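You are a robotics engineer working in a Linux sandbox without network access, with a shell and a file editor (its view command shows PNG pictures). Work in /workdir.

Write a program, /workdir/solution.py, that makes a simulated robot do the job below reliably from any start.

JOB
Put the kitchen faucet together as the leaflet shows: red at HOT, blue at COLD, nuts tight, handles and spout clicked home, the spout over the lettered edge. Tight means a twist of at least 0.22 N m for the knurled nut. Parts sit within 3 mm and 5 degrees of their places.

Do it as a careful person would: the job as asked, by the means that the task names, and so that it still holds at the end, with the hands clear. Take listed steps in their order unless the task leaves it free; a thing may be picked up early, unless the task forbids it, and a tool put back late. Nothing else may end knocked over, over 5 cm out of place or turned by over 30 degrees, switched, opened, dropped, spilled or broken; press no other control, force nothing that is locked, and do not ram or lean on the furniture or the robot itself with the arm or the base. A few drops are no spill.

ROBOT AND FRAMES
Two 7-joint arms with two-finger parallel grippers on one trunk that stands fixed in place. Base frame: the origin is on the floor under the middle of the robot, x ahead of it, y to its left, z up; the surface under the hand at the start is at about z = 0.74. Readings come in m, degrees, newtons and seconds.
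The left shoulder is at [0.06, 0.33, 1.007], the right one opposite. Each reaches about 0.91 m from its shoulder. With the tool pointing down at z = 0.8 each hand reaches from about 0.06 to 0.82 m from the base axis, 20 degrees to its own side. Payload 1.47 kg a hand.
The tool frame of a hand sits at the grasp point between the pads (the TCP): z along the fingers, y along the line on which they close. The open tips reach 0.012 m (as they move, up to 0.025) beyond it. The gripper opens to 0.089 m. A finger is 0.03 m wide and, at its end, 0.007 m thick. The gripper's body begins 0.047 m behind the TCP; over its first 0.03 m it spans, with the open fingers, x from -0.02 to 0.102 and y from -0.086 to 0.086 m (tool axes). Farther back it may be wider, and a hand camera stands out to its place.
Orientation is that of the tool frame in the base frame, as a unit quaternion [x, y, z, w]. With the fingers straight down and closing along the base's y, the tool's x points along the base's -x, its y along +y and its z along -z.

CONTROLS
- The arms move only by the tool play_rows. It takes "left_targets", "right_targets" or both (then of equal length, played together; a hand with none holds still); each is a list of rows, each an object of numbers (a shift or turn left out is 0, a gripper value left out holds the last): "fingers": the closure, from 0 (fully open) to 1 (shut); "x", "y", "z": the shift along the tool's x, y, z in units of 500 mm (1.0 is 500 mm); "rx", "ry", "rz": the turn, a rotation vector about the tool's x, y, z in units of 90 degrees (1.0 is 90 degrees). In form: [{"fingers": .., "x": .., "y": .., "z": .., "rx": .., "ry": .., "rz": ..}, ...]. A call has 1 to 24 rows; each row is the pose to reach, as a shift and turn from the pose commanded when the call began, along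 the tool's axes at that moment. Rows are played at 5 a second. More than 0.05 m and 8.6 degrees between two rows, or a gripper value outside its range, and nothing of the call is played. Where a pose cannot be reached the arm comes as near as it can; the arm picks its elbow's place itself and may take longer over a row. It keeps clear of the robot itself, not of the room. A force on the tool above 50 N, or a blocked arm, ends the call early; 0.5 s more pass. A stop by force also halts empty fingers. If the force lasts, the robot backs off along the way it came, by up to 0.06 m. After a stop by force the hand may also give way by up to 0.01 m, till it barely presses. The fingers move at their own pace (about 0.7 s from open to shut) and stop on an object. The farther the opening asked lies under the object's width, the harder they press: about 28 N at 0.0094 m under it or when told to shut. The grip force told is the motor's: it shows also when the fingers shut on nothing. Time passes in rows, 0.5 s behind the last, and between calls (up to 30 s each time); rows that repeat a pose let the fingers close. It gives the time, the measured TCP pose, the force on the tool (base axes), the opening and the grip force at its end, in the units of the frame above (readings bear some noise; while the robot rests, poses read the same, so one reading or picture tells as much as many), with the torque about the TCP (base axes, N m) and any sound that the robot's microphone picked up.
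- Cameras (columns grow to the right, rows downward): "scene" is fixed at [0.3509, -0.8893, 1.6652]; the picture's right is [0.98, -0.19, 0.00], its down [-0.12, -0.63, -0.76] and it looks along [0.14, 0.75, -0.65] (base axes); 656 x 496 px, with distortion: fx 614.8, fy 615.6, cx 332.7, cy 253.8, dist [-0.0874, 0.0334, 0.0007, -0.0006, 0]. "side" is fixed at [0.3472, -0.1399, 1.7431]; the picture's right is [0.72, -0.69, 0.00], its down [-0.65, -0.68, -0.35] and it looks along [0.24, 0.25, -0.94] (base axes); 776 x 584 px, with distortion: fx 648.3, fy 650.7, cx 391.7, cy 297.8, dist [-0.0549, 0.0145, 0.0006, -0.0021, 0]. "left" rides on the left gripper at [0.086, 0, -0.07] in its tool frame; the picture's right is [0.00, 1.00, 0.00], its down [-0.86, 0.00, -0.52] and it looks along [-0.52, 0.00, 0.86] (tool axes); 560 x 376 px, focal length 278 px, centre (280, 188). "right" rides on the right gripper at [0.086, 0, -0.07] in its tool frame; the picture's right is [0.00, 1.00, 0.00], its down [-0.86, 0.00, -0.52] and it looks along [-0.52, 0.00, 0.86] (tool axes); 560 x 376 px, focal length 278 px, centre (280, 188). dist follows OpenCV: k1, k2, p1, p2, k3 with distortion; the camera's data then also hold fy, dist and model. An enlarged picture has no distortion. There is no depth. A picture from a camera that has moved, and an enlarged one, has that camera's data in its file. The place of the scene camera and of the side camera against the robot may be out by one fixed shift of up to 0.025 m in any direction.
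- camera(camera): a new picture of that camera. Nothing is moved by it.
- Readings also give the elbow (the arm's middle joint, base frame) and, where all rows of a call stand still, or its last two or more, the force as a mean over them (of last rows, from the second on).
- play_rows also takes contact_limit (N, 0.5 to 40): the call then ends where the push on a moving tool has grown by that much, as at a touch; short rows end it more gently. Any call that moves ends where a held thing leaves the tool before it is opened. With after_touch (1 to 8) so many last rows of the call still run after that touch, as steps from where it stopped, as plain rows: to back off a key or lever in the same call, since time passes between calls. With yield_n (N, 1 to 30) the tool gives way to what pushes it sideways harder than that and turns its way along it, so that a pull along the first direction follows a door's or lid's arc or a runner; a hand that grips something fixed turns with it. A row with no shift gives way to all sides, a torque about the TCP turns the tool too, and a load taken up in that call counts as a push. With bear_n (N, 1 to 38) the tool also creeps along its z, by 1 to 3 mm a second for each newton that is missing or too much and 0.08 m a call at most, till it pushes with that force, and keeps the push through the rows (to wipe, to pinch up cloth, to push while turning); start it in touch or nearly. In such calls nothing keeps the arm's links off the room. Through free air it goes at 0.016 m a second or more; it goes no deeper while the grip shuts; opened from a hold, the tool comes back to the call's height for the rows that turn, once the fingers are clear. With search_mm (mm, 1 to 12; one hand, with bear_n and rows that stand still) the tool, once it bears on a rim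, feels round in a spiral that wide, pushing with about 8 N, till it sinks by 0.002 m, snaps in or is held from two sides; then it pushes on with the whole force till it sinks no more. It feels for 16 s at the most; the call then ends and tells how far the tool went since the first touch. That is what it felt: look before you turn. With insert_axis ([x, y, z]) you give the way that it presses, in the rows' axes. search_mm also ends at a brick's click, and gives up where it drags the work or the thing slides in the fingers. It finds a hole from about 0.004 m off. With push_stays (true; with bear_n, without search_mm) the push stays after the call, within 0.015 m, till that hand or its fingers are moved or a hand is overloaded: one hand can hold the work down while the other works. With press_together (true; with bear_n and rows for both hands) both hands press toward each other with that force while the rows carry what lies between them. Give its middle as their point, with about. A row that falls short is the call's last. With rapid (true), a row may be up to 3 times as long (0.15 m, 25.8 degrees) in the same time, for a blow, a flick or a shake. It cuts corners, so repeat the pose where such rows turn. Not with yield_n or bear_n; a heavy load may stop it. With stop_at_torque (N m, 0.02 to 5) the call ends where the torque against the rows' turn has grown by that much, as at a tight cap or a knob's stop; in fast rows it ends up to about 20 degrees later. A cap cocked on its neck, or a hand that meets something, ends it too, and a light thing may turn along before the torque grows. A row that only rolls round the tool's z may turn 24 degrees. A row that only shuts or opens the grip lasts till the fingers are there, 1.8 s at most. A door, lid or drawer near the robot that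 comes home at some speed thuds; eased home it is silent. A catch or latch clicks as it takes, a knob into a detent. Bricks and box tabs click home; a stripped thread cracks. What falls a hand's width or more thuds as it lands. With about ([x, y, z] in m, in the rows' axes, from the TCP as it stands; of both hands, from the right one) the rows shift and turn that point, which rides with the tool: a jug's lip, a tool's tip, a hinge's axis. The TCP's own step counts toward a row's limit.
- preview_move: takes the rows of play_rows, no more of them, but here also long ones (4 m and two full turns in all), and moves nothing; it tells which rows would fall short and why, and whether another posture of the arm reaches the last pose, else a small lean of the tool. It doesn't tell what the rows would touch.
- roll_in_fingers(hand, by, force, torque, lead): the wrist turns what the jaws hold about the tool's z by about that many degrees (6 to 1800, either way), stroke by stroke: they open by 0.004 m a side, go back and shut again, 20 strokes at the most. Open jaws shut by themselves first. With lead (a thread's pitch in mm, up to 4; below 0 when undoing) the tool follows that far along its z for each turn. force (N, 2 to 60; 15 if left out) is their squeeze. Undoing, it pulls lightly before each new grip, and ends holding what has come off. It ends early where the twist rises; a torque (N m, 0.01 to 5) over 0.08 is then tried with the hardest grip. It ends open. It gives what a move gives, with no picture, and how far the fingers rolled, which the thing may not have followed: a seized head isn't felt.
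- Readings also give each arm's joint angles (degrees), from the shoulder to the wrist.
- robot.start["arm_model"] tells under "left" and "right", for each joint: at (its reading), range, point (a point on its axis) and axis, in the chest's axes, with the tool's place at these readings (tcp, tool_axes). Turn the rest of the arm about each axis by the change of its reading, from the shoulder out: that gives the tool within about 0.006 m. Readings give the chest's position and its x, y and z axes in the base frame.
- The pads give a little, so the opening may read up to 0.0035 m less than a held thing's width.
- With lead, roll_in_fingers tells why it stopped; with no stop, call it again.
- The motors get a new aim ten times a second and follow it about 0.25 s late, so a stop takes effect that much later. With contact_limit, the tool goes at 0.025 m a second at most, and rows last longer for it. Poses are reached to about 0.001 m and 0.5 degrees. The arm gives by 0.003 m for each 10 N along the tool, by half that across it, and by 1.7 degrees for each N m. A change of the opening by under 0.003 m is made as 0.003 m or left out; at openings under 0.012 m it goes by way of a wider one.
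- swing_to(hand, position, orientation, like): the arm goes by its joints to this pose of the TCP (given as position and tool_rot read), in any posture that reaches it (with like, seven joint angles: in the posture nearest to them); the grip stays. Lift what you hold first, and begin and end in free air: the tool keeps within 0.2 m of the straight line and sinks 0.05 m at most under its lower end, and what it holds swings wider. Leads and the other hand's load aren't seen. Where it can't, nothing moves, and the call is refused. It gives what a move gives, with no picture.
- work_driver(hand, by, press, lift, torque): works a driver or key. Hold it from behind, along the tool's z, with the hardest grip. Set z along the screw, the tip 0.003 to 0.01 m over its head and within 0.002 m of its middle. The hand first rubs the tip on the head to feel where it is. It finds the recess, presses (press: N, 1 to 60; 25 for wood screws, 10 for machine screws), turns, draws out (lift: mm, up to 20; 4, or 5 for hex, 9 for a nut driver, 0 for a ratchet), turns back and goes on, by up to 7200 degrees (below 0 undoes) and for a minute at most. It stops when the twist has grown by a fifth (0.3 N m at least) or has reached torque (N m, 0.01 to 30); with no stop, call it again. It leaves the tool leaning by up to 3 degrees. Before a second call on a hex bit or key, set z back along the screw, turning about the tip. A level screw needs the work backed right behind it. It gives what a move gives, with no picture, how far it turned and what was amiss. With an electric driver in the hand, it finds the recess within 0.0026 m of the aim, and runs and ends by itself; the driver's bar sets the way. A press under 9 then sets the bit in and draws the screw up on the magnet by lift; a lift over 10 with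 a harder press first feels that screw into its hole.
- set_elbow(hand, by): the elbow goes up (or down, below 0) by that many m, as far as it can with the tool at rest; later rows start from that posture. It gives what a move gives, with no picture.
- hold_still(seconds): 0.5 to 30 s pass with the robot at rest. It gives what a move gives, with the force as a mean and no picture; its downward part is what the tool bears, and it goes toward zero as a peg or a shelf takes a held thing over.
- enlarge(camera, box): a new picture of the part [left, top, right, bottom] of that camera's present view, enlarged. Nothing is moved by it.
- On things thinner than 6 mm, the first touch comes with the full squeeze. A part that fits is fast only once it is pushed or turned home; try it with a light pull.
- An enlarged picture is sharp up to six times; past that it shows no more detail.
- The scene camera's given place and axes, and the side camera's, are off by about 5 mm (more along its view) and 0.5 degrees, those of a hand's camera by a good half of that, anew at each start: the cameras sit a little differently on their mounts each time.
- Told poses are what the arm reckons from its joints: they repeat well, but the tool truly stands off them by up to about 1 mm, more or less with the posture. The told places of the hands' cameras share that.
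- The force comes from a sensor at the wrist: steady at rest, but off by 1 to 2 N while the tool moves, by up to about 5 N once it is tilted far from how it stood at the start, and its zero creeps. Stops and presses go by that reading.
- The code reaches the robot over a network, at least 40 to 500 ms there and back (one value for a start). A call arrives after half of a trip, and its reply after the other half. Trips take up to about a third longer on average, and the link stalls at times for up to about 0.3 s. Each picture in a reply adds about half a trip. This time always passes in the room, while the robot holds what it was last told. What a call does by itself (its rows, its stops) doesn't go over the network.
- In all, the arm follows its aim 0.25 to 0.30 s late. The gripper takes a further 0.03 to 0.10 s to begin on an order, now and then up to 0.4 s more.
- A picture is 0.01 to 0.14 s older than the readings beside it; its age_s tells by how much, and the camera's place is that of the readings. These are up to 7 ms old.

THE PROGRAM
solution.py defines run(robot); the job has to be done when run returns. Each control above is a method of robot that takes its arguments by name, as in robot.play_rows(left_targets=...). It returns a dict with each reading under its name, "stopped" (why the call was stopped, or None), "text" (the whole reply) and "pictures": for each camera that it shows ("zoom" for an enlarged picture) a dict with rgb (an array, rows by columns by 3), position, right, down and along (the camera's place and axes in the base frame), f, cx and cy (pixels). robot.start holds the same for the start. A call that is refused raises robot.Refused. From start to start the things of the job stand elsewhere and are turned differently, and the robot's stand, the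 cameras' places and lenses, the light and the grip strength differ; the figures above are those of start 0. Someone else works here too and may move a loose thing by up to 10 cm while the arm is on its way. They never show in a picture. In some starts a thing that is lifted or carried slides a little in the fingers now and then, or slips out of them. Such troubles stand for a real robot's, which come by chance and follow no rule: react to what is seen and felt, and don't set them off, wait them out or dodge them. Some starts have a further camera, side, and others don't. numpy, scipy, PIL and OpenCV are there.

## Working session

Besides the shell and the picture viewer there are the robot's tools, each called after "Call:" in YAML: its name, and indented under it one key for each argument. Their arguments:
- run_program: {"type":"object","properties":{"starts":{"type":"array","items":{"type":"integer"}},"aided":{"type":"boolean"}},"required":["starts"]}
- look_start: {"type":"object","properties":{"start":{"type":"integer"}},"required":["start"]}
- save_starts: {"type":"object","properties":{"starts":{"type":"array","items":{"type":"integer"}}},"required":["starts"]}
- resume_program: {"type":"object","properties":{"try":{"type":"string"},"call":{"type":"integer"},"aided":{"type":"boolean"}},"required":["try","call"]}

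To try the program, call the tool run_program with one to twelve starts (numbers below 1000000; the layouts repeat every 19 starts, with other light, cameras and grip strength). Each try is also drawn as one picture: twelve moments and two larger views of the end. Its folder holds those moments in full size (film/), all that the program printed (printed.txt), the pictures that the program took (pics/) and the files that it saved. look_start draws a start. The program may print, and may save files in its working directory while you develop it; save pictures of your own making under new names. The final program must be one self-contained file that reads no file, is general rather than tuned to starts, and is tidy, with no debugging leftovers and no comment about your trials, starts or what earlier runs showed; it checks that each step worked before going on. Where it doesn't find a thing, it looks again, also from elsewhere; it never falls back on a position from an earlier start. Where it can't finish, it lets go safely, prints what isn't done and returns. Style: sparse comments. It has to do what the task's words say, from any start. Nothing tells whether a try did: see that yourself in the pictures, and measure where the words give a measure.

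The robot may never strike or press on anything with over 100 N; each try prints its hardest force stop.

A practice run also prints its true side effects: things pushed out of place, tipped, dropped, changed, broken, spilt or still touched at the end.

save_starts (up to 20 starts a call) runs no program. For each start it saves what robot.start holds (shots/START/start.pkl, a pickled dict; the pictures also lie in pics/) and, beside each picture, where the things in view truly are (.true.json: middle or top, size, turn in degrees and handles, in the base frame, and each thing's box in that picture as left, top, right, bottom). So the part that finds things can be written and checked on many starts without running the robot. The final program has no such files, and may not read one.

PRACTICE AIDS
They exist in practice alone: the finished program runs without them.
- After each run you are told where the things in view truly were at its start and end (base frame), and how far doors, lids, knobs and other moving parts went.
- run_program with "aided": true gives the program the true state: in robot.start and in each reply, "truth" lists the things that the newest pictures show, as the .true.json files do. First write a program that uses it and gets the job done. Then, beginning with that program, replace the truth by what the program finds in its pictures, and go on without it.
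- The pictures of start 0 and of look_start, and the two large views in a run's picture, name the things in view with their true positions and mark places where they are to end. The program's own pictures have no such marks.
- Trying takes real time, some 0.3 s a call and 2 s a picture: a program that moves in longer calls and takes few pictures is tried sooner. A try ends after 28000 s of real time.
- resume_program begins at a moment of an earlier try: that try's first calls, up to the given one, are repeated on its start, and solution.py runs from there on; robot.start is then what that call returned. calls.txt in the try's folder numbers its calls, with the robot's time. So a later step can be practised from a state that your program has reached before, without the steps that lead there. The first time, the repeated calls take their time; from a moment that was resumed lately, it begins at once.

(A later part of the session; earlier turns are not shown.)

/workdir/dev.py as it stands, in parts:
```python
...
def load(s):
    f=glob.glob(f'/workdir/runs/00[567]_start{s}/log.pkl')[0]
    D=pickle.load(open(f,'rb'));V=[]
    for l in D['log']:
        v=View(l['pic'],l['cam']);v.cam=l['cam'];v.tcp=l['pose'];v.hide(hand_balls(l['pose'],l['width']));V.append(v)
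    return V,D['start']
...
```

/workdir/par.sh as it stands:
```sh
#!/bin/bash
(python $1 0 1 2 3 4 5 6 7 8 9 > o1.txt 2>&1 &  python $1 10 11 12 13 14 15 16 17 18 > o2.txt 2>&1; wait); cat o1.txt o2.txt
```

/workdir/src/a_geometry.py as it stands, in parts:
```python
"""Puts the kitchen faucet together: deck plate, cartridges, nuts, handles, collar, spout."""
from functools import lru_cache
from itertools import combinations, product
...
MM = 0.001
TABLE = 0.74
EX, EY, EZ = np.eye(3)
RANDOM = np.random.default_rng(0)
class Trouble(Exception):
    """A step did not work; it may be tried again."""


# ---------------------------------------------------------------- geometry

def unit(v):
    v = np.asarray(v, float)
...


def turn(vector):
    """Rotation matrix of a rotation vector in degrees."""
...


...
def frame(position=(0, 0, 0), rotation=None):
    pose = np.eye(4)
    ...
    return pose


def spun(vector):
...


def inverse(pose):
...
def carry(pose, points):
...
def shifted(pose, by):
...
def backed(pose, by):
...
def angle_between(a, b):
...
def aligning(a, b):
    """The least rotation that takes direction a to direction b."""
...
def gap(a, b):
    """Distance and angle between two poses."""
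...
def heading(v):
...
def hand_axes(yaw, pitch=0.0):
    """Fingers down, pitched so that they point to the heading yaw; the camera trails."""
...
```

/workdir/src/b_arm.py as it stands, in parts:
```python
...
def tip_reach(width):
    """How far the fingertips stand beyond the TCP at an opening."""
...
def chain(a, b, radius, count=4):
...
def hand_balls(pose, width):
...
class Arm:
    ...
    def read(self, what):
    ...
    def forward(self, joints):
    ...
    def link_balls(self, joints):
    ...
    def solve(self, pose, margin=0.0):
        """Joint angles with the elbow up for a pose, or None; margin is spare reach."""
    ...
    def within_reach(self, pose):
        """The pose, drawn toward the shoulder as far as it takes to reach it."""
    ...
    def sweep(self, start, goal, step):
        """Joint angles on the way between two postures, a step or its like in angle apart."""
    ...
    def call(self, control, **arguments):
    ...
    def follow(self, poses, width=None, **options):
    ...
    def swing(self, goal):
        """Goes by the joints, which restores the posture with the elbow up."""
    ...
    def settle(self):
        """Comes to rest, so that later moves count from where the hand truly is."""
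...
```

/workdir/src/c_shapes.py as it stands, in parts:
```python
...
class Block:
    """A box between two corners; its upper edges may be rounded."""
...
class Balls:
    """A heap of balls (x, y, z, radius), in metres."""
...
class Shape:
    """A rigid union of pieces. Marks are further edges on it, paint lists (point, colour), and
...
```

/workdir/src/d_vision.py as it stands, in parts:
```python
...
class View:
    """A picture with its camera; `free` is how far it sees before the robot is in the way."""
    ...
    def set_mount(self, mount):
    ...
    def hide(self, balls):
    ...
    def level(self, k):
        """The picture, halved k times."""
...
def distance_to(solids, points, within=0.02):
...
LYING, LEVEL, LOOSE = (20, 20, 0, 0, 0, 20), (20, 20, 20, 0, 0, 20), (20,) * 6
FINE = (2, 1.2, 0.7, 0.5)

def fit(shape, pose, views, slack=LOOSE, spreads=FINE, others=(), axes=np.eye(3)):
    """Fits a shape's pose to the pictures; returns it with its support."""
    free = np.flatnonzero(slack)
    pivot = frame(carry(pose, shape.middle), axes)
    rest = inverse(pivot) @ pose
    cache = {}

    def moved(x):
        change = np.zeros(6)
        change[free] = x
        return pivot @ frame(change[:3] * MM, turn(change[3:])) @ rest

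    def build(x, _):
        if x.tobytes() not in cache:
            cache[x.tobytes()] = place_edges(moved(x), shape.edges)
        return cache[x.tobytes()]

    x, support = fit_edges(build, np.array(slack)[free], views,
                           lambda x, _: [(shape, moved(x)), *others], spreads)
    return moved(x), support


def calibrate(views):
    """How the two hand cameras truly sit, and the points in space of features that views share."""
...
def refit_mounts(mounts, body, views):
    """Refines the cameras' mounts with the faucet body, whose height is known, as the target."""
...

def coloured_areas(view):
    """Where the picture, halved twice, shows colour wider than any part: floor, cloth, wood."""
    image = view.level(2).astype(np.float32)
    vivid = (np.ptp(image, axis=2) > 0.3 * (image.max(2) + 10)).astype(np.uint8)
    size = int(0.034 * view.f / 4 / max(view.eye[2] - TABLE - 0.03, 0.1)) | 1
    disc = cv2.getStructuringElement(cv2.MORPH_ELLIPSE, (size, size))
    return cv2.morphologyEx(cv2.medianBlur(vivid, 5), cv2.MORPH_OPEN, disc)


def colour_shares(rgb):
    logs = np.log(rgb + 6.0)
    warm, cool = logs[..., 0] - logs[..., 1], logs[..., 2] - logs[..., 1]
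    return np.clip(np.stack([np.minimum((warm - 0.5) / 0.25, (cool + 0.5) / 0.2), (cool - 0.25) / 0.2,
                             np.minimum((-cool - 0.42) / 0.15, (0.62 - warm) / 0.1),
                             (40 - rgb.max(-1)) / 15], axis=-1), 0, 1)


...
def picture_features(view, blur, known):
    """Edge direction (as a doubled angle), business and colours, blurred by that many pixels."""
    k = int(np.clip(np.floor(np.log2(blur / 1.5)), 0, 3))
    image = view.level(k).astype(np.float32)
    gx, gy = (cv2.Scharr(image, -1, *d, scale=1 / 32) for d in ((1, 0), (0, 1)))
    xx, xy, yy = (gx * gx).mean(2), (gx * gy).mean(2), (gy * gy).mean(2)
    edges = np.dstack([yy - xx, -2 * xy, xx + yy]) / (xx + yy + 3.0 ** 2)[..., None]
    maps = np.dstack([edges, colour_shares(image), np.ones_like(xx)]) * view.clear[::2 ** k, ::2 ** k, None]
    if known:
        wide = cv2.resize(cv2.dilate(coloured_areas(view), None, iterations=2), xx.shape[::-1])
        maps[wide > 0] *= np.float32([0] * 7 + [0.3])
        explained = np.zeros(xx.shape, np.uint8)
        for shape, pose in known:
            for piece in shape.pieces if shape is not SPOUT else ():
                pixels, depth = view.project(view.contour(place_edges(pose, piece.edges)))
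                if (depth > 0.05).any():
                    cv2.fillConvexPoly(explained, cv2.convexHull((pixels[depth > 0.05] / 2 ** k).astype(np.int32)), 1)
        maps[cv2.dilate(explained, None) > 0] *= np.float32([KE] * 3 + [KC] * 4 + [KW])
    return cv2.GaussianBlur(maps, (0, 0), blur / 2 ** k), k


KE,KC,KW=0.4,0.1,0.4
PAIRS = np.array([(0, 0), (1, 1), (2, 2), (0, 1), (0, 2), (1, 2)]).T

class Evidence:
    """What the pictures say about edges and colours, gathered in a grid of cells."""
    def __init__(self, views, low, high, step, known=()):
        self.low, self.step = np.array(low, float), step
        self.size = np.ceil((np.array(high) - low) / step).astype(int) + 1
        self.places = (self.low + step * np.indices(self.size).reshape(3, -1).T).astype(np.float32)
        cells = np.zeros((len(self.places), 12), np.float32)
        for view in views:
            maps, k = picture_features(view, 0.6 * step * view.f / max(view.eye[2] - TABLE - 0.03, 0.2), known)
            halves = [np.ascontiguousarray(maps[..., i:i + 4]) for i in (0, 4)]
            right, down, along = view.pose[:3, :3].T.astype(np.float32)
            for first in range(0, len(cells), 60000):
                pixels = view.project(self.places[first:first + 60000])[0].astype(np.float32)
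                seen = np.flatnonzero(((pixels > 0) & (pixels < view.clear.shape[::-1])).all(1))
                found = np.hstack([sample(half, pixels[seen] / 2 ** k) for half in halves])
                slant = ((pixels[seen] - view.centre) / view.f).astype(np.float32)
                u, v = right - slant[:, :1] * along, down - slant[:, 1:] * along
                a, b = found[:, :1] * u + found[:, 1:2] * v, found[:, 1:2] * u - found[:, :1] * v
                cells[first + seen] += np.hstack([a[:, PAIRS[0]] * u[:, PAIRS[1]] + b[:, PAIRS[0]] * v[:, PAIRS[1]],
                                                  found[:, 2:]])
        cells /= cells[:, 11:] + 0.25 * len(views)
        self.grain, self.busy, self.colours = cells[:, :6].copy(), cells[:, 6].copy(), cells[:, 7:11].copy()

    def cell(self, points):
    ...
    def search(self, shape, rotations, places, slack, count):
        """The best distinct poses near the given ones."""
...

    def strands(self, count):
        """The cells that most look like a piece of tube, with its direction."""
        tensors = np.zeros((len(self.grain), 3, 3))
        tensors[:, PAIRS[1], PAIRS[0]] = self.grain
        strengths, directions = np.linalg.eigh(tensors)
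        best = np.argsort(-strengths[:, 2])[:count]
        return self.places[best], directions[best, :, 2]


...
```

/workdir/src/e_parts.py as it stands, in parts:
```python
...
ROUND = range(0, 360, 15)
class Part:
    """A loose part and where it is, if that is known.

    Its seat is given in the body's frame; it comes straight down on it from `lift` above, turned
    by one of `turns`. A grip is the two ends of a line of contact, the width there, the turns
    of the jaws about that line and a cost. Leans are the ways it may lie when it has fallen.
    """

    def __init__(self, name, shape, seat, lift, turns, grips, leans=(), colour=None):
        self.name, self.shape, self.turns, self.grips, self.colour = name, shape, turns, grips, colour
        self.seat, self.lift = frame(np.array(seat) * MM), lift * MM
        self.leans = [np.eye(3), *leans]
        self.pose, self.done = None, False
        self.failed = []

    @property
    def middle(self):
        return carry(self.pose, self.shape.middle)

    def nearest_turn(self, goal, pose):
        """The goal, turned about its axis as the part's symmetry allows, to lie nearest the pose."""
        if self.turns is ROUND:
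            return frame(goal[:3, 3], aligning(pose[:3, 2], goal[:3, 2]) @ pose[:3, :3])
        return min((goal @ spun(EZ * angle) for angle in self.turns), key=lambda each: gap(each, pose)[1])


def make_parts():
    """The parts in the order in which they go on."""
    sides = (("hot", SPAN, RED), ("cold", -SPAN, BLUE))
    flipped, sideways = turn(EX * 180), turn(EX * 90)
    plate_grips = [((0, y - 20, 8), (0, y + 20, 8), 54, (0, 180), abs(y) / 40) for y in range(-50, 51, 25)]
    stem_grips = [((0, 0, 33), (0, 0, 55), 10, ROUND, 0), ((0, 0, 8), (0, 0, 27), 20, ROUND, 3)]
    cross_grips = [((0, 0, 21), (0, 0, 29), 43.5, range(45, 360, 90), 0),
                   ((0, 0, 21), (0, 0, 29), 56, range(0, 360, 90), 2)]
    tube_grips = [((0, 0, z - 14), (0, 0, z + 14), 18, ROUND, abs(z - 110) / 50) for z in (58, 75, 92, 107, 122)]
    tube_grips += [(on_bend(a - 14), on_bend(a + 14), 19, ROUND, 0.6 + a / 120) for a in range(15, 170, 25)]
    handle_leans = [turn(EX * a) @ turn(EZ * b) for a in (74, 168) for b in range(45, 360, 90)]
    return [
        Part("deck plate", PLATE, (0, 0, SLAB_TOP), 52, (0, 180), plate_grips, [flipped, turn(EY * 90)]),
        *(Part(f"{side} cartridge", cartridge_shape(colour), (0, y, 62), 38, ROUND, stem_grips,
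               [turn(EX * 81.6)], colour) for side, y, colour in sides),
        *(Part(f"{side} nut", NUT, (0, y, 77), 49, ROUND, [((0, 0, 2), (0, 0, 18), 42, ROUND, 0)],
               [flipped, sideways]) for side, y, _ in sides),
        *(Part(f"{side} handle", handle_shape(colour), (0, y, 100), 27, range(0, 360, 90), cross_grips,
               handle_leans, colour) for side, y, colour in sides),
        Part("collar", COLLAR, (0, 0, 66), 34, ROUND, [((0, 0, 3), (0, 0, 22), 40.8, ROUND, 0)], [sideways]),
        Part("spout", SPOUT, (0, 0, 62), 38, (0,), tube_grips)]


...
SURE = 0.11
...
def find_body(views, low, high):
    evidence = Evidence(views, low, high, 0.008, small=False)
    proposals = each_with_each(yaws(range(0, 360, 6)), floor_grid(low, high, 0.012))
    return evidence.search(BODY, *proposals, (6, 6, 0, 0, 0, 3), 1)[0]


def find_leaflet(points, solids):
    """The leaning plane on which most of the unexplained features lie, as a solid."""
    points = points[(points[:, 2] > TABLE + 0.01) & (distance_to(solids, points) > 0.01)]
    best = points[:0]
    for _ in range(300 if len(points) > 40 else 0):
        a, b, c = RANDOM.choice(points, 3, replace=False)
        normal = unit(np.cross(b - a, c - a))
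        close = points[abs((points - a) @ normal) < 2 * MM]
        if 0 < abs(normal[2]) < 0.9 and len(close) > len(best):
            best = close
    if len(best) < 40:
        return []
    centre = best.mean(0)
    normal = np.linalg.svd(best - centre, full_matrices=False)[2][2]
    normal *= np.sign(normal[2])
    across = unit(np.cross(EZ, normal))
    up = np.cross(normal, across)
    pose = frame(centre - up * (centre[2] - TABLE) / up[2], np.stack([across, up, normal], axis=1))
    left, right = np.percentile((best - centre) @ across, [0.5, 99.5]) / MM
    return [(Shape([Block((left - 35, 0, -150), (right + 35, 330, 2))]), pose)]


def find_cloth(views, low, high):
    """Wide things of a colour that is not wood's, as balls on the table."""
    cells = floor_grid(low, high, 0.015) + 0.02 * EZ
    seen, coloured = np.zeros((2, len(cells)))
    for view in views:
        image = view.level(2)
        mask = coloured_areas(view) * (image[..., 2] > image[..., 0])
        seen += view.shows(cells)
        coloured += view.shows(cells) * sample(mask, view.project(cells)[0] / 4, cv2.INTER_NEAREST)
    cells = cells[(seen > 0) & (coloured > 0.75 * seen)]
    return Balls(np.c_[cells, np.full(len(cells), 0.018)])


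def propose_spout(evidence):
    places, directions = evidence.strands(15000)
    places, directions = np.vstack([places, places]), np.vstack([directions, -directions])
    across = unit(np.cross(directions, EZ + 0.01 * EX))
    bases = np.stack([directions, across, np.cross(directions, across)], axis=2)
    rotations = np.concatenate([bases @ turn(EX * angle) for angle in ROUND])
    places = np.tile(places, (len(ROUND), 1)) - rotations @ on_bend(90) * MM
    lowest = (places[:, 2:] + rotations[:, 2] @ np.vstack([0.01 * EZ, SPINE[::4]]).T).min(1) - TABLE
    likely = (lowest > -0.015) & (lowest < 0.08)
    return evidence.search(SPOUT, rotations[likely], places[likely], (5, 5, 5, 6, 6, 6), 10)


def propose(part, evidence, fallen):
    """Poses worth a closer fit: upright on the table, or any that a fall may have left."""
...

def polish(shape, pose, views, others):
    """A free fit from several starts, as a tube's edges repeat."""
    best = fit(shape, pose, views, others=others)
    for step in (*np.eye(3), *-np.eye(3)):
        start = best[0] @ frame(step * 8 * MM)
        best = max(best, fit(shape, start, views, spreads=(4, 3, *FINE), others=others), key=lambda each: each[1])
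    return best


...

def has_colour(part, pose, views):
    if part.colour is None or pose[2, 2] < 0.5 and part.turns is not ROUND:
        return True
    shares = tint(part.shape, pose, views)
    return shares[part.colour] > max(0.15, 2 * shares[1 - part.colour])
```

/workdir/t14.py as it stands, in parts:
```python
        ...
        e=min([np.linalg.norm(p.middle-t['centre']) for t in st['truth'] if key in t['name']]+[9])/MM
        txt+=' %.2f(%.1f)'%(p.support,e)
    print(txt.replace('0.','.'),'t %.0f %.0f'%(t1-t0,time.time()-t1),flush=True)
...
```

View /workdir/v/a.png

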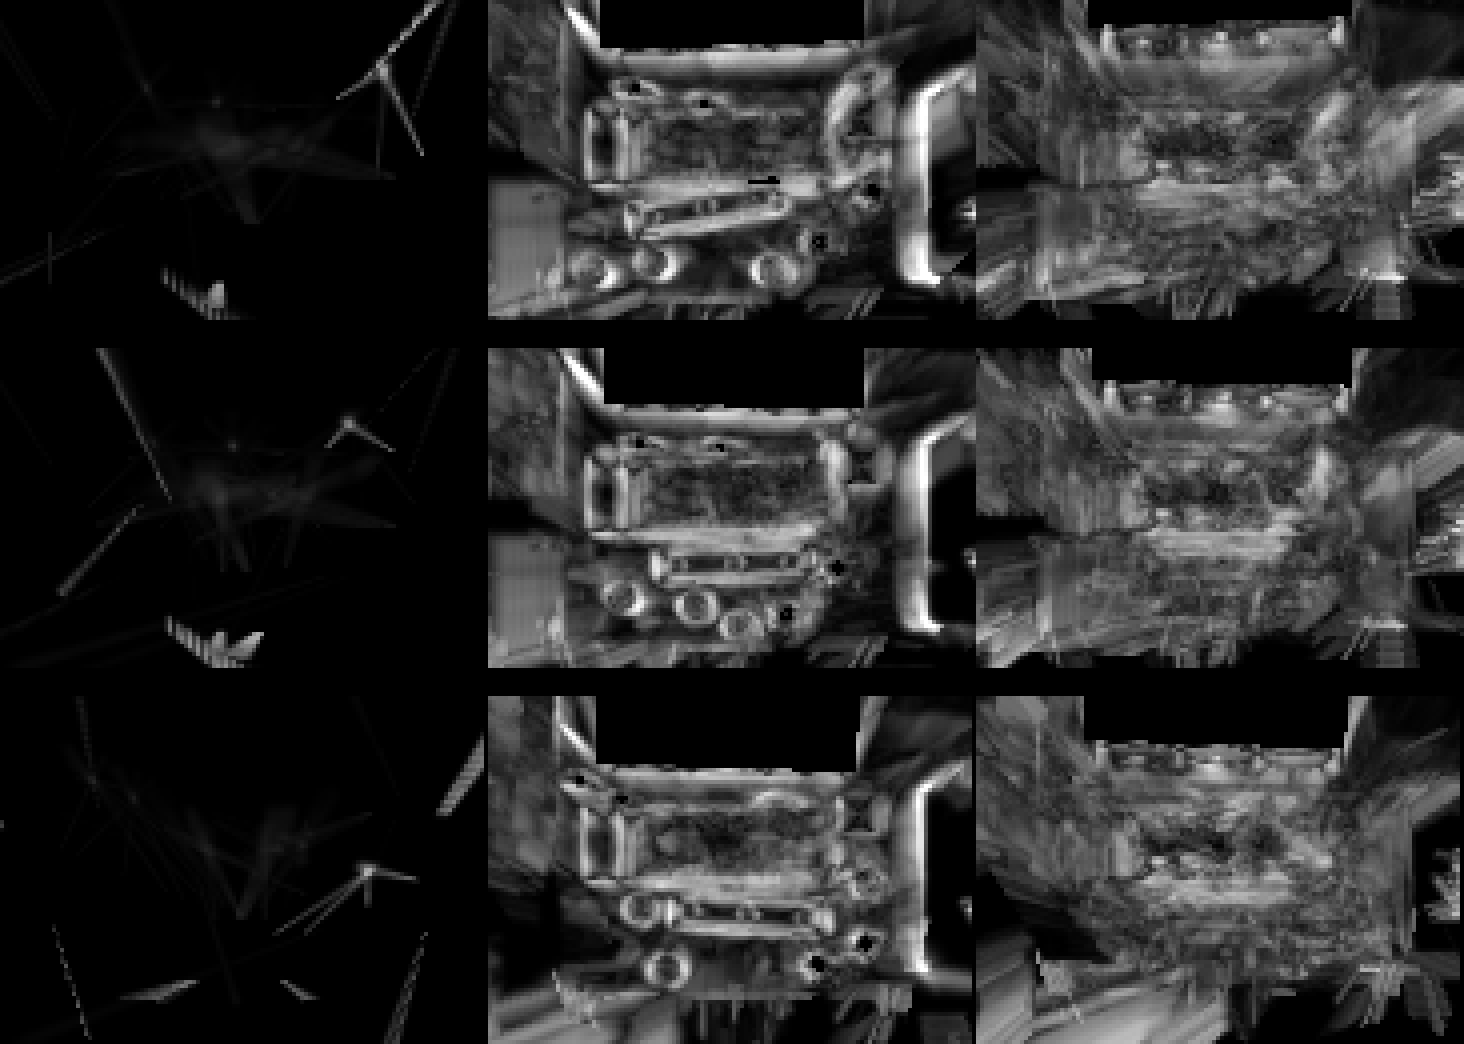

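```bash
cd /workdir; python - <<'E'
s=open('src/d_vision.py').read()
s=s.replace("KE,KC,KW=0.4,0.1,0.4\n","").replace("np.float32([KE] * 3 + [KC] * 4 + [KW])","np.float32([0.6] * 3 + [0.1] * 4 + [0.6])")
s=s.replace('''        cells = np.zeros((len(self.places), 12), np.float32)
''','''        cells, most = np.zeros((len(self.places), 12), np.float32), np.zeros(len(self.places), np.float32)
''')
s=s.replace('''                                                  found[:, 2:]])
''','''                                                  found[:, 2:]])
                most[first + seen] = np.maximum(most[first + seen], found[:, 3 + BRASS])
        self.brass = cells[:, 7 + BRASS] - most
''')
s=s.replace('''        cells /= cells[:, 11:] + 0.25 * len(views)
''','''        cells /= cells[:, 11:] + 0.25 * len(views)
        cells[distance_to(known, self.places, 0.002) < 0] = 0
''')
s=s.replace('''    def strands(self, count):''','''    def brass_spots(self, count):
        """Where two or more pictures agree on brass that nothing known explains."""
        brass = self.brass * (self.busy > 0)
        for _ in range(count):
            spot = self.places[brass.argmax()]
            brass[np.linalg.norm(self.places - spot, axis=1) < 0.02] = 0
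            yield spot

    def strands(self, count):''')
open('src/d_vision.py','w').write(s)
s=open('src/e_parts.py').read()
s=s.replace("0.008, small=False)","0.008)")
s=s.replace('''def propose_spout(evidence):
''','''def propose_spout(evidence):
    """Poses that start from the brass plug, then poses that start from the bend."""
    rotations = Rotation.random(30000, 0).as_matrix()
    for spot in evidence.brass_spots(4):
        yield from evidence.search(SPOUT, rotations, spot - rotations @ (0.014 * EZ), (4,) * 6, 3)
''')
s=s.replace("    return evidence.search(SPOUT, rotations[likely]","    yield from evidence.search(SPOUT, rotations[likely]")
a=s.index("def polish");b=s.index("def has_colour")
s=s[:a]+'''def fit_spout(pose, views, others):
    """A free fit from several starts, as a tube's edges repeat."""
    best = fit(SPOUT, pose, views, spreads=(5, 4, 3, *FINE), others=others)
    if best[1] > 0.07:
        for step in (*np.eye(3), *-np.eye(3)):
            other = fit(SPOUT, best[0] @ frame(step * 8 * MM), views, spreads=(4, 3, *FINE), others=others)
            best = max(best, other, key=lambda each: each[1])
    return best


def find_spout(views, low, high, solids):
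    for pose in propose_spout(Evidence(views, low, (*high[:2], TABLE + 0.27), 0.007, solids)):
        pose, support = fit_spout(pose, views, solids)
        if support > SURE + 0.04:
            return pose
    return None


def find_parts(parts, views, low, high, solids, fallen=False):
    """Gives each of the parts the pose that the pictures support best, if there is one."""
    small, solids, found = [part for part in parts if part.shape is not SPOUT], list(solids), []
    if small:
        evidence = Evidence(views, low, (*high[:2], TABLE + (0.15 if fallen else 0.06)), 0.003, solids)
    for part in small:
        for pose in propose(part, evidence, fallen):
            pose, support = fit(part.shape, pose, views, LYING if pose[2, 2] > 0.99999 else LOOSE, others=solids)
            if support > SURE and has_colour(part, pose, views):
                found.append((support, part, pose))
    for support, part, pose in sorted(found, key=lambda entry: -entry[0]):
        sunk = distance_to(solids, carry(pose, part.shape.skin)) < -1.5 * MM
        taken = any(np.linalg.norm(carry(pose, part.shape.middle) - carry(at, shape.middle)) < 0.012
                    for shape, at in solids if shape is not SPOUT)
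        if part.pose is None and sunk.mean() < 0.1 and not taken:
            part.pose, part.support = pose, support
            solids.append((part.shape, pose))
    for part in parts:
        if part not in small:
            part.pose = find_spout(views, low, high, solids)


'''+s[b:]
s=s.replace("(seen > 0) & (coloured","(seen > 1) & (coloured")
open('src/e_parts.py','w').write(s)
s=open('t14.py').read()
s=s.replace("p.support","getattr(p,'support',0)")
open('t14.py','w').write(s)
E
./par.sh t14.py
```

```text
0 8 .32 4 95 y-.355 | .35(1.2) .43(.6) .45(.8) .32(.9) .26(1.1) .21(1.1) .22(1.3) .35(1.0) .00(1.0) t 5 17
1 8 .33 4 83 y-.385 | .39(.8) .42(.4) .41(1.1) .30(.5) .31(.9) .23(.7) .23(.8) .36(.7) .00(1.0) t 5 18
2 8 .35 4 89 y-.355 | .45(1.7) .36(1.4) .39(1.6) .34(2.2) .28(1.7) .25(1.4) .22(1.6) .39(1.6) .00(1.6) t 6 18
3 12 .32 4 88 y-.340 | .42(.9) .42(1.0) .41(.9) .28(1.1) .29(1.2) .23(.2) .23(.8) .37(.3) .00(1.5) t 8 20
4 8 .36 4 7 y-.340 | .34(.4) .43(1.0) .42(.6) .33(.5) .35(.6) .22(1.0) .13(.9) .40(.9) .00(1.3) t 6 19
5 8 .34 4 50 y-.415 | .40(.7) .34(1.1) .39(.7) .30(.7) .34(1.0) .18(.5) .18(.8) .40(.7) .00(1.1) t 6 18
6 8 .33 4 79 y-.370 | .40(.5) .40(.4) .33(.2) .30(1.1) .33(1.0) .21(.6) .22(1.3) .32(1.2) .00(1.9) t 6 17
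7 12 .31 4 62 y-.340 | .36(.1) .37(.2) .45(.3) .31(.3) .32(.3) .21(.4) .25(.4) .35(1.0) .00(1.4) t 7 20
8 8 .34 4 89 y-.370 | .38(.6) .38(.3) .43(.6) .26(.3) .33(.8) .21(.5) .18(.5) .35(.3) .00(5.3) t 6 19
9 12 .32 4 150 y-.340 | .39(.3) .45(.7) .46(1.5) .33(.9) .33(.4) .21(.6) .25(.2) .40(.6) .00(1.3) t 7 21
10 8 .35 4 144 y-.340 | .36(1.3) .38(1.6) .45(.9) .33(1.7) .35(1.0) .19(1.9) .19(1.5) .41(1.4) .00(1.6) t 5 17
11 8 .32 4 69 y-.370 | .37(.6) .43(1.1) .41(.7) .26(1.2) .27(.4) .18(.4) .20(.6) .34(.5) .00(1.5) t 5 17
12 12 .31 4 204 y-.340 | .45(.6) .42(.2) .48(1.3) .28(.7) .33(1.1) .22(.6) .23(.5) .35(.6) .00(.4) t 7 20
13 12 .32 4 200 y-.340 | .36(1.9) .38(2.1) .41(1.4) .26(1.8) .29(1.7) .25(1.2) .23(1.1) .36(1.6) .00(1.9) t 7 19
14 12 .33 4 142 y-.340 | .42(1.0) .40(1.6) .42(.9) .30(.3) .29(1.2) .23(.5) .25(.4) .33(.5) .00(.9) t 7 20
15 8 .34 4 83 y-.385 | .37(.7) .41(1.3) .46(.5) .30(.4) .32(.9) .23(.6) .21(.6) .36(.5) .00(1.2) t 6 18
16 8 .34 4 88 y-.385 | .33(.3) .37(2.1) .43(1.1) .29(2.0) .30(1.4) .19(.6) .22(1.2) .37(1.6) .00(.9) t 6 18
Traceback (most recent call last):
  File "/workdir/t14.py", line 16, in <module>
    txt=f'{s} {len(V)} {su:.2f} {len(fx)} {len(cloth.balls)} y{cloth.balls[:,1].max()-B[1,3]:.3f} |'
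                                                               ~~~~~~~~~~~~~~~~~~~~^^
ValueError: zero-size array to reduction operation maximum which has no identity
```

```bash
cd /workdir; python - <<'E'
s=open('src/d_vision.py').read()
a=s.index("def coloured_areas");b=s.index("def colour_shares")
s=s[:a]+'''def coloured_areas(view):
    """Warm and cool colour that is wider than any part, in the picture halved twice."""
    logs = np.log(view.level(2) + 10.0)
    cool = logs[..., 2] - logs[..., 0]
    cool -= np.median(np.r_[cool[abs(cool) < 0.3], 0])
    size = int(0.034 * view.f / 4 / max(view.eye[2] - TABLE - 0.03, 0.1)) | 1
    disc = cv2.getStructuringElement(cv2.MORPH_ELLIPSE, (size, size))
    return [cv2.morphologyEx(cv2.medianBlur(np.uint8(sign * cool > 0.28), 5), cv2.MORPH_OPEN, disc)
            for sign in (-1, 1)]


'''+s[b:]
s=s.replace("cv2.dilate(coloured_areas(view), None","cv2.dilate(sum(coloured_areas(view)), None")
s=s.replace("def fit(shape, pose, views, slack=LOOSE, spreads=FINE, others=(), axes=np.eye(3)):","def fit(shape, pose, views, slack=LOOSE, spreads=FINE, others=(), axes=np.eye(3)):")
open('src/d_vision.py','w').write(s)
s=open('src/e_parts.py').read()
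s=s.replace('''        image = view.level(2)
        mask = coloured_areas(view) * (image[..., 2] > image[..., 0])
''','''        mask = coloured_areas(view)[1]
''').replace("(right + 35, 330, 2)","(right + 35, 330, 4)")
s=s.replace('''    Its seat is given in the body's frame; it comes straight down on it from `lift` above, turned
    by one of `turns`. A grip is the two ends of a line of contact, the width there, the turns
    of the jaws about that line and a cost. Leans are the ways it may lie when it has fallen.
    """

    def __init__(self, name, shape, seat, lift, turns, grips, leans=(), colour=None):
        self.name, self.shape, self.turns, self.grips, self.colour = name, shape, turns, grips, colour
        self.seat, self.lift = frame(np.array(seat) * MM), lift * MM
''','''    Its seat is given in the body's frame. It comes straight down from `lift` above, turned by one
    of `turns`, and slides freely to `tight` above. A grip is the two ends of a line of contact,
    the width there, the turns of the jaws about that line and a cost. Leans are the ways in which
    it may lie after a fall.
    """

    def __init__(self, name, shape, seat, lift, tight, turns, grips, leans=(), colour=None):
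        self.name, self.shape, self.turns, self.grips, self.colour = name, shape, turns, grips, colour
        self.seat, self.lift, self.tight = frame(np.array(seat) * MM), lift * MM, tight * MM
''')
s=s.replace("SLAB_TOP), 52, (0","SLAB_TOP), 52, 0, (0").replace("(0, y, 62), 38, ROUND","(0, y, 62), 38, 24, ROUND").replace("77), 49, ROUND","77), 49, 6, ROUND").replace("100), 27, range","100), 27, 1, range").replace("66), 34, ROUND","66), 34, 0, ROUND").replace("62), 38, (0,)","62), 38, 1, (0,)")
s=s.replace("part.pose, part.support = pose, support","part.pose = pose")
open('src/e_parts.py','w').write(s)
E
cat > src/f_bench.py <<'E'
# ---------------------------------------------------------------- the bench

# The camera's place from the middle of the work (ahead, outward, up) with the hand's yaw and pitch.
SURVEY = [(-0.14, 0.22, 0.33, 18, -3), (-0.22, 0.04, 0.35, 25, -8), (-0.06, 0.05, 0.35, 105, -12),
          (0.06, 0.12, 0.34, 165, -22), (0.06, 0.28, 0.30, 220, -18), (-0.08, 0.34, 0.32, 285, 0)]
WORKSPACE = np.array([0.35, -0.45, TABLE]), np.array([0.95, 0.45, TABLE + 0.1])


def room(balls, solids, table=True):
    """The least clearance of the balls; it is exact up to 0.02 m."""
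    clear = (distance_to(solids, balls[:, :3], balls[:, 3] + 0.02) - balls[:, 3]).min()
    return min(clear, (balls[:, 2] - balls[:, 3]).min() - TABLE) if table else clear


def skin_balls(shape, pose):
    points = carry(pose, shape.skin[::max(1, len(shape.skin) // 200)])
    return np.c_[points, np.zeros(len(points))]


class Bench:
    """The two arms and what is known of the table: where things are and how to get round them."""

    def __init__(self, robot):
        self.robot, self.readings = robot, dict(robot.start)
        self.arms = [Arm(robot, self.readings, name) for name in SIDES]
        self.parts = make_parts()
        self.body = self.holder = self.rack = None
        self.fixed, self.cloth = [], Balls(np.zeros((0, 4)))

    def other(self, arm):
        return self.arms[arm is self.arms[0]]

    def solids(self, *without):
        return self.fixed + [(part.shape, part.pose) for part in self.parts
                             if part.pose is not None and part not in without]

    def obstacles(self, *without):
        return self.solids(*without) + [(self.cloth, np.eye(4))]

    def route(self, arm, goal, width, load):
        """Postures to go through, as low as a clear way allows. The load is a part and its place in the hand."""
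        start, end = arm.read("joint angles"), arm.solve(goal)
        if end is None:
            raise Trouble(f"the {arm.name} hand cannot reach where it should go")
        obstacles = self.obstacles(*load[:1]) + [(Balls(self.other(arm).balls()), np.eye(4))]

        def clearance(joints):
            pose = arm.forward(joints)[0]
            balls = [hand_balls(pose, width), arm.link_balls(joints)]
            if load:
                balls.append(skin_balls(load[0].shape, pose @ load[1]))
            return room(np.vstack(balls), obstacles), pose[:3, 3]

        ends = [clearance(start), clearance(end)]

        def is_clear(joints):
            clear, place = clearance(joints)
            return clear > min(0.014, *(at - 0.003 + 0.15 * np.linalg.norm(place - there) for at, there in ends))

        def ways():
            yield []
            for rise in (0, 0.03, 0.06, 0.1, 0.15):
                height = max(arm.aim[2, 3], goal[2, 3]) + rise
                above = [arm.solve(arm.within_reach(shifted(pose, (height - pose[2, 3]) * EZ)))
                         for pose in (arm.aim, goal) if height - pose[2, 3] > 0.005]
                if all(joints is not None for joints in above):
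                    yield above
            for _ in range(60):
                above = [arm.solve(arm.within_reach(shifted(backed(pose, RANDOM.uniform(0, 0.08)),
                                                            RANDOM.uniform((-0.08, -0.04, 0), (0.02, 0.04, 0.15)))))
                         for pose in (arm.aim, goal)]
                if all(joints is not None for joints in above):
                    middle = np.mean(above, axis=0) + RANDOM.normal(size=7) * (12, 12, 0, 12, 12, 12, 0)
                    yield [above[0], middle, above[1]]

        for way in ways():
            way = [start, *way, end]
            if all(is_clear(joints) for a, b in zip(way, way[1:]) for joints in arm.sweep(a, b, 0.015)):
                return way
        raise Trouble(f"no clear way for the {arm.name} hand")

    def travel(self, arm, goal, width=None, load=()):
        """Goes through free air; the jaws go to the width on the way, if one is given."""
        way = self.route(arm, goal, max(arm.width, width or 0), load)
        for a, b in zip(way, way[1:]):
            stopped = arm.follow([arm.forward(joints)[0] for joints in arm.sweep(a, b, 0.03 if load else 0.04)], width)
            if stopped:
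                raise Trouble(f"the {arm.name} hand was stopped: {stopped}")
        arm.settle()
        if gap(arm.pose, goal)[0] > 0.008 or gap(arm.pose, goal)[1] > 3:
            raise Trouble(f"the {arm.name} hand fell short")

    def parked(self, arm):
        return frame((0.3, arm.side * 0.47, 1.05), hand_axes(arm.side * 120))

    def park(self, arm):
        if gap(arm.pose, self.parked(arm))[0] > 0.02:
            self.travel(arm, self.parked(arm), 0)

    def view(self, arm, picture):
        view = View(picture, arm.name, arm.mount)
        view.hide(np.vstack([hand_balls(arm.pose, arm.width), self.other(arm).balls()]))
        return view

    def enlarged(self, arm, left, top, scale):
        box = [float(value) for value in (left, top, left + 560 * scale, top + 376 * scale)]
        return arm.call("enlarge", camera=arm.name, box=box)["pictures"]["zoom"]

    def look_wide(self, arm):
        """The hand camera's whole view at twice its size."""
        tiles = [[self.enlarged(arm, left, top, 0.5) for left in (0, 280)] for top in (0, 188)]
        rgb = np.vstack([np.hstack([tile["rgb"] for tile in row]) for row in tiles])
        return self.view(arm, {**tiles[0][0], "rgb": rgb})

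    def look_at(self, arm, point, radius):
        x, y, depth = carry(inverse(arm.pose @ CAMERA), point)
        scale = float(np.clip(278 * radius / max(depth, 0.01) / 188, 1 / 6, 1))
        corner = 278 * np.array([x, y]) / max(depth, 0.01) + np.array([280, 188]) * (1 - scale)
        return self.view(arm, self.enlarged(arm, *np.clip(corner, 0, np.array([560, 376]) * (1 - scale)), scale))

    def take_vantage(self, arm, point, seen_from, *looked_at, slant=45):
        """Brings a camera where it sees the point well, from another side than before."""
        obstacles = [(Balls(self.other(arm).balls()), np.eye(4))]
        in_way, obstacles = self.obstacles(*looked_at) + obstacles, self.obstacles() + obstacles
        options = []
        for yaw, off, distance in product(range(0, 360, 15), (-25, -12, 0, 12), (0.2, 0.27, 0.35, 0.45)):
            rotation = hand_axes(yaw, slant + off - 22)
            eye = point - distance * hand_axes(yaw, slant + off)[:, 2]
            alike = max([abs(unit(eye - point) @ unit(other - point)) for other in seen_from], default=0)
            pose = frame(eye - rotation @ CAMERA[:3, 3], rotation)
            options.append((3 * alike ** 2 + 4 * distance + abs(off) / 40 + gap(pose, arm.pose)[0], pose, eye))
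        tries = 0
        for _, pose, eye in sorted(options, key=lambda option: option[0]):
            joints = arm.solve(pose, 0.01)
            sight = np.array(chain(point + 0.04 * unit(eye - point), eye, 0.012, 16))
            if joints is None or room(sight, in_way, False) < 0:
                continue
            if room(np.vstack([hand_balls(pose, 0), arm.link_balls(joints)]) + (0, 0, 0, 0.025), obstacles) > 0.015:
                try:
                    return self.travel(arm, pose, 0)
                except Trouble:
                    tries += 1
                    if tries == 3:
                        break
        raise Trouble(f"the {arm.name} camera has no place to look from")

    def inspect(self, point, radius, count, *looked_at, slant=35):
        """Pictures of a place from several sides, taken by the nearer hand."""
        arm = min(self.arms, key=lambda arm: np.linalg.norm(arm.shoulder - point))
        self.park(self.other(arm))
        views = []
        for _ in range(count):
            self.take_vantage(arm, point, [view.eye for view in views], *looked_at, slant=slant)
            views.append(self.look_at(arm, point, radius) if radius < 0.12 else self.look_wide(arm))
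        return views

    def overlook(self, centre):
        views = []
        for arm in self.arms:
            self.park(self.other(arm))
            for ahead, outward, up, yaw, pitch in SURVEY:
                eye = np.array([centre[0] + ahead, centre[1] + arm.side * outward, TABLE + up])
                rotation = hand_axes(heading(eye - arm.shoulder) + arm.side * yaw, pitch)
                try:
                    self.travel(arm, arm.within_reach(frame(eye - rotation @ CAMERA[:3, 3], rotation)), 0)
                except Trouble:
                    continue
                views.append(self.look_wide(arm))
        return views

    def region(self):
        centre = self.body[:3, 3]
        return np.array([WORKSPACE[0][0], centre[1] - 0.44, TABLE]), centre + (0.27, 0.44, 0)

    def survey(self):
        """Finds the body, calibrates the hand cameras on the way, and then finds everything else."""
        centre = find_body([self.view(arm, self.readings["pictures"][arm.name]) for arm in self.arms],
                           *WORKSPACE)[:3, 3]
        for arm in self.arms:
            arm.swing(self.parked(arm))
        for _ in range(3):
            views = self.overlook(np.clip(centre, (0.55, -0.25, 0), (0.75, 0.25, 1)))
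            mounts, points = calibrate(views)
            for view in views:
                view.set_mount(mounts[view.hand])
            body, support = fit(BODY, find_body(views, *WORKSPACE), views, LYING, (5, 4, 3, *FINE))
            if support > SURE and np.linalg.norm(body[:3, 3] - centre) < 0.08:
                break
            centre = body[:3, 3] if support > SURE else RANDOM.uniform(*WORKSPACE)
        if support < SURE:
            raise Trouble("the faucet body was not found")
        mounts = refit_mounts(mounts, body, views)
        for each in self.arms:
            each.mount = mounts[each.name]
        for view in views:
            view.set_mount(mounts[view.hand])
        self.body = fit(BODY, body, views, LYING)[0]
        self.holder, self.rack = (fit(shape, self.body @ frame(at), views, LYING, (4, 3, *FINE))[0]
                                  for shape, at in ((HOLDER, (0.05, -0.225, 0)), (RACK, (0, 0.225, 0))))
        self.fixed = [(BODY, self.body), (HOLDER, self.holder), (RACK, self.rack)]
        self.fixed += find_leaflet(points, self.fixed)
        low, high = self.region()
        self.cloth = find_cloth(views, low, high)
        find_parts(self.parts, views, low, high, self.fixed)

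    def find(self, part, near=None):
        """Looks for a part where it was last, and then all over the table."""
        part.pose = None
        if near is not None:
            near = np.array([near[0], near[1], TABLE + 0.03])
            views = self.inspect(near, 0.2, 4, slant=25)
            span = 0.16 + np.linalg.norm(part.shape.high - part.shape.low) / 2
            find_parts([part], views, near - (span, span, 0.03), near + span, self.solids(), fallen=True)
        for shift in (0, 0.06):
            if part.pose is None:
                views = self.overlook(self.body[:3, 3] + RANDOM.uniform(-shift, shift, 3))
                find_parts([part], views, *self.region(), self.solids(), fallen=True)
        if part.pose is None:
            raise Hopeless(f"the {part.name} is nowhere to be seen")

    def register(self, view, landmark, *without):
        """Shifts a view so that it shows a fixture where that is known to be."""
        shape, pose = landmark
        others = [solid for solid in self.solids(*without) if solid[0] is not shape]
        seen, support = fit(shape, pose, [view], (3, 3, 0, 0, 0, 0), others=others, axes=view.pose[:3, :3])
        if support > 0.07 and gap(seen, pose)[0] < 0.005:
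            view.set_mount(inverse(view.told) @ shifted(view.pose, pose[:3, 3] - seen[:3, 3]))
        return view


E
cat > src/g_plan.py <<'E'
# ---------------------------------------------------------------- grasps

# How much wider than the part the jaws open, the clearance and the spare reach asked, and the cost.
MARGINS = [(0.022, 0.006, 0.012, 0.0), (0.012, 0.003, 0.004, 0.8), (0.007, 0.0012, 0.001, 2.0)]
APPROACH = 0.065

Grasp = namedtuple("Grasp", "arm pinch width opening way_out goal")


def pinches(part):
    """All ways to close the jaws on a part: the hand's poses in its frame, widths and costs."""
    poses, widths, costs = [], [], []
    for a, b, width, turns, cost in part.grips:
        a, b = np.array(a) * MM, np.array(b) * MM
        line = np.linspace(-0.5, 0.5, 12)[:, None] * np.linalg.norm(b - a) * EZ
        spins = np.array([frame((a + b) / 2, aligning(EZ, b - a) @ turn(EZ * (angle - 90))) for angle in turns])
        for tilt, depth, aside in product((-8, 8, *range(0, 360, 15)), (2, 5, 8, 11, 15), (0, -8, 8)):
            tips = spun(EY * (180 + tilt)) @ frame((aside * MM, 0, depth * MM))
            x, _, z = carry(inverse(tips), line).T / MM
            contact = np.mean(np.clip(-z / 7, 0, 1) * np.clip((15.5 - abs(x)) / 3, 0, 1))
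            if contact > 0.28:
                poses.append(spins @ backed(tips, tip_reach(width * MM)))
                widths += [width * MM] * len(spins)
                costs += [cost + 1.5 * (1 - contact) + abs(aside) / 25 + depth / 100] * len(spins)
    return np.concatenate(poses), np.array(widths), np.array(costs)


def ways_out(shape, pose, solids):
    """Level shifts after which a part can be lifted straight up, the shortest first."""
    before = np.minimum(distance_to(solids, carry(pose, shape.skin)), MM)
    shifts = [np.zeros(3)] + [turn(EZ * angle) @ EX * length * MM
                              for length in (6, 12, 20, 30, 45) for angle in range(0, 360, 30)]
    for shift in shifts:
        steps = [*np.linspace(0, shift, 6)[1:], *(shift + EZ * rise * MM for rise in (3, 6, 10, 15, 22, 30, 40, 55))]
        if all((distance_to(solids, carry(shifted(pose, step), shape.skin)) > before - 1.5 * MM).all()
               for step in steps):
            yield shift


def plan_grasp(bench, part, pose, goals, lift, steepest=68):
    """The best grasp that takes the part from the pose to one of the goals, which all lean alike."""
    obstacles = bench.obstacles(part)
    way_out = next(ways_out(part.shape, pose, bench.solids(part)), np.zeros(3))
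    poses, widths, costs = pinches(part)
    tilts = np.degrees(np.arccos(np.clip([-poses[:, :3, 2] @ at[2, :3] for at in (pose, goals[0])], -1, 1)))
    costs = costs + ((tilts / 35) ** 2).sum(0)
    for failed in part.failed:
        costs += 1.5 * (np.linalg.norm(poses[:, :3, 3] - failed[:3, 3], axis=1) < 0.02) * (
            np.einsum("nij,ij->n", poses[:, :3, :3], failed[:3, :3]) > 2.7)
    hands = pose @ poses
    tips = hands[:, 2, 3] + hands[:, 2, 2] * [tip_reach(width) for width in widths] - TABLE
    tips -= 0.0155 * abs(hands[:, 2, 0]) + (widths / 2 + 0.01) * abs(hands[:, 2, 1])
    usable = np.flatnonzero((tilts.max(0) < steepest) & (tips > 2.4 * MM))
    options = sorted((costs[k] + margin[3] + 0.6 * np.linalg.norm(hands[k, :3, 3] - arm.shoulder), k, m, a)
                     for k in usable for m, margin in enumerate(MARGINS) for a, arm in enumerate(bench.arms)
                     if np.linalg.norm(hands[k, :3, 3] - 0.247 * hands[k, :3, 2] - arm.shoulder) < 0.725)

    @lru_cache(maxsize=None)
    def pick_room(k, m):
        closed = hand_balls(hands[k], widths[k] + 0.004)
        if room(closed, [(part.shape, pose)], False) < 0.5 * MM or room(closed, []) < 1.5 * MM:
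            return -1
        opened = [hand_balls(backed(hands[k], by), widths[k] + MARGINS[m][0]) for by in (0, 0.02, 0.04, APPROACH)]
        clear = min(room(closed, obstacles, False), room(opened[0], obstacles, False))
        if clear < MARGINS[m][1] or room(np.vstack(opened), [(part.shape, pose)], False) < MM:
            return -1
        lifted = [hand_balls(shifted(hands[k], way_out + rise * EZ), widths[k]) for rise in (0, 0.02, 0.04)]
        return min(clear, room(np.vstack(opened[1:] + lifted), obstacles, False))

    def reaches(arm, stops, spare, width):
        postures = []
        for stop in stops:
            postures.append(arm.solve(stop, spare))
            if postures[-1] is None:
                return False
        return np.ptp(postures, axis=0).max() < 45 and room(arm.link_balls(postures[0]), obstacles) > 0.015

    @lru_cache(maxsize=None)
    def can_place(rounded, width, m, a):
        hand = np.array(rounded).reshape(4, 4)
        if not reaches(bench.arms[a], (hand, shifted(hand, lift * EZ), backed(hand, 0.04)), MARGINS[m][2], width):
            return False
        balls = [hand_balls(shifted(hand, rise * EZ), width) for rise in (0, lift / 2, lift)]
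        balls += [hand_balls(backed(hand, by), width + MARGINS[m][0]) for by in (0, 0.02, 0.04)]
        return room(np.vstack(balls), obstacles) > MARGINS[m][1] / 4 + MM

    for _, k, m, a in options[:15000]:
        arm, hand = bench.arms[a], hands[k]
        stops = (hand, backed(hand, APPROACH), shifted(hand, way_out + 0.04 * EZ))
        if pick_room(k, m) < MARGINS[m][1] or not reaches(arm, stops, MARGINS[m][2], widths[k]):
            continue
        for goal in sorted(goals, key=lambda goal: gap(goal, pose)[1]) if len(part.turns) > 1 else goals:
            if can_place(tuple((goal @ poses[k]).round(5).ravel()), widths[k], m, a):
                return Grasp(arm, poses[k], widths[k], min(widths[k] + MARGINS[m][0], OPEN), way_out, goal)
    return None


def turned(goal, turns):
    return [goal @ spun(EZ * angle) for angle in turns]


def holder_goals(bench):
    """The spout upright in its holder, the bend away from the faucet."""
    upright = frame(bench.holder[:3, 3], bench.body[:3, :3])
    goals = turned(upright, sorted(range(0, 181, 15), key=lambda angle: abs(angle - 70)))
    others = [solid for solid in bench.obstacles(bench.parts[-1]) if solid[0] is not HOLDER]
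    return [goal for goal in goals if room(skin_balls(SPOUT, goal), others, False) > 0.012]


E
sed -i 's/^from functools import lru_cache/from collections import namedtuple\nfrom functools import lru_cache/' src/a_geometry.py
python - <<'E'
s=open('/workdir/src/a_geometry.py').read()
s=s.replace('''    """A step did not work; it may be tried again."""
''','''    """A step did not work; it may be tried again."""


class Hopeless(Exception):
    """The job cannot go on."""
''')
open('/workdir/src/a_geometry.py','w').write(s)
E
cat >> dev.py <<'E'
class FakeRobot: pass
def bench_of(s):
    st=pickle.load(open(f'/workdir/shots/{s}/start.pkl','rb'));W=pickle.load(open(f'/workdir/v/world{s}.pkl','rb'));B=W['B'];l=W['leaf']
    r=FakeRobot();r.start=st;b=Bench(r);b.body=B;b.holder=B@frame([0.05,-0.225,0]);b.rack=B@frame([0,0.225,0])
    b.fixed=[(BODY,B),(HOLDER,b.holder),(RACK,b.rack),(Shape([Block(l[0]/MM,l[1]/MM)]),l[2])];b.cloth=Balls(W['cloth'])
    for p,q in zip(b.parts,W['poses']): p.pose=q
    return b
E
./par.sh t14.py | cut -c1-26 | tr '\n' ';'
cat > t18.py <<'E'
from dev import *
for s in map(int,sys.argv[1:]):
    b=bench_of(s);txt=f'{s}:';t0=time.time()
    for p in [b.parts[-1]]+b.parts:
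        first=txt.endswith(':')
        goals=holder_goals(b) if first else turned(b.body@p.seat,p.turns)
        g=plan_grasp(b,p,p.pose,goals,0.036 if first else p.lift)
        if g is None: txt+=' NONE';p.pose=goals[0];continue
        txt+=' %s%.0f/%.0f+%.0f'%(g.arm.name[0],angle_between((p.pose@g.pinch)[:3,2],-EZ),angle_between((g.goal@g.pinch)[:3,2],-EZ),(g.opening-g.width)/MM)
        if g.way_out.any(): txt+='w%.0f'%(np.linalg.norm(g.way_out)/MM)
        if p.shape in(SPOUT,PLATE): txt+=str(np.round(carry(g.pinch,EZ*0.015)/MM).astype(int).tolist()).replace(' ','')
        if first: txt+='y%.0f'%heading(g.goal[:,0])
        p.pose=g.goal
    print(txt.replace('0/0+22','.'),'%.0fs'%(time.time()-t0),flush=True)
E
./par.sh t18.py
```

```text
0 8 .32 4 101 y-.355 | .00;1 8 .33 4 151 y-.340 | .00;2 8 .35 4 91 y-.355 | .00(;3 12 .32 4 204 y-.340 | .0;4 8 .36 4 120 y-.340 | .00;5 8 .34 4 160 y-.340 | .00;6 8 .33 4 80 y-.370 | .00(;7 12 .31 4 210 y-.340 | .0;8 8 .34 4 95 y-.370 | .00(;9 12 .32 4 207 y-.340 | .0;10 8 .35 4 152 y-.340 | .0;11 8 .32 4 73 y-.370 | .00;12 12 .31 4 204 y-.340 | .;13 12 .32 4 222 y-.340 | .;14 12 .33 4 203 y-.340 | .;15 8 .34 4 147 y-.340 | .0;16 8 .34 4 160 y-.340 | .0;17 8 .36 4 175 y-.340 | .0;18 8 .34 4 171 y-.340 | .0;0: r44/45+22[-2,7,103]y75 NONE l. l8/8+22 l. l8/8+22 l. r. l. r7/7+22w45[-3,0,144] 5s
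1: NONE r0/0+12[0,0,10] r8/8+22 l15/15+22 l. r. r8/8+22 r. r. r.w45[0,0,117] 8s
2: NONE NONE l15/15+22 l15/15+22 l. l15/15+22 l. r. l8/8+22 r23/23+22w45[-28,-1,175] 19s
3: r27/45+22[1,-5,101]y165 NONE r8/8+22 l30/30+22 l. r. r. r. r. r.w45[0,0,117] 10s
4: r36/45+22w6[0,-1,121]y75 l0/0+7[0,33,10] l8/8+22 l8/8+22 l. l8/8+22 l. r. r. r7/7+22w45[-3,0,144] 6s
5: r34/60+12[0,-7,111]y-0 r0/0+12[0,0,10] r8/8+22 l15/15+22 l. r. l. r. l. r.w45[0,0,117] 4s
6: r37/45+22w6[0,4,103]y-0 l0/0+12[0,58,10] l. l15/15+12 l. r. l. r. l8/8+22 r.w45[0,0,117] 5s
7: r36/63+22[-29,-2,181]y-180 r.[0,25,10] l. r8/8+22 l. r. r. r. r. r8/8+22w45[-1,0,117] 8s
8: r47/45+22[1,5,113]y75 NONE l15/15+22 l15/15+22 l. r. r. r. r. r.w45[0,0,117] 5s
9: r33/40+12[-30,3,184]y75 r0/0+7[0,50,10] r8/8+22 r15/15+22 l. r. r. r. r. r.w45[0,0,117] 13s
10: r32/63+22[-72,4,182]y75 l0/0+12[0,50,10] l. l15/15+12 l. l8/8+22 l. r8/8+22 l. r16/16+22w45[-96,-1,144] 16s
11: r49/45+22[0,-7,103]y0 l.[0,0,10] l. r. l. r. l. r. r. r.w45[0,0,117] 5s
12: r40/45+12[0,-1,57]y105 NONE r8/8+22 l30/30+22 l. r. r. r. r. r.w45[0,0,117] 26s
13: r8/45+22w6[-1,0,106]y105 l0/0+12[0,8,10] l8/8+22 l15/15+22 l. r8/8+22 l. r. r8/8+22 NONE 27s
14: r26/45+22[0,-1,121]y75 NONE l8/8+22 r8/8+22 r. r. r. r. r. r.w45[0,0,117] 5s
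15: r47/45+22[-50,1,186]y75 NONE l8/8+22 r. l. r. r. r. r. r.w45[0,0,117] 5s
16: r35/60+22w6[-2,7,79]y75 r.[0,0,10] l15/15+22 l15/15+12 l. r. r. r. r. r.w45[0,0,117] 9s
17: r51/45+22[-2,9,56]y75 NONE l. l8/8+22 l. l. l. r. l. r23/23+22w45[-1,0,144] 11s
18: r28/60+22[0,1,57]y-0 NONE l. l. l. l. l. r. l. r15/15+22w45[-2,0,144] 8s
```

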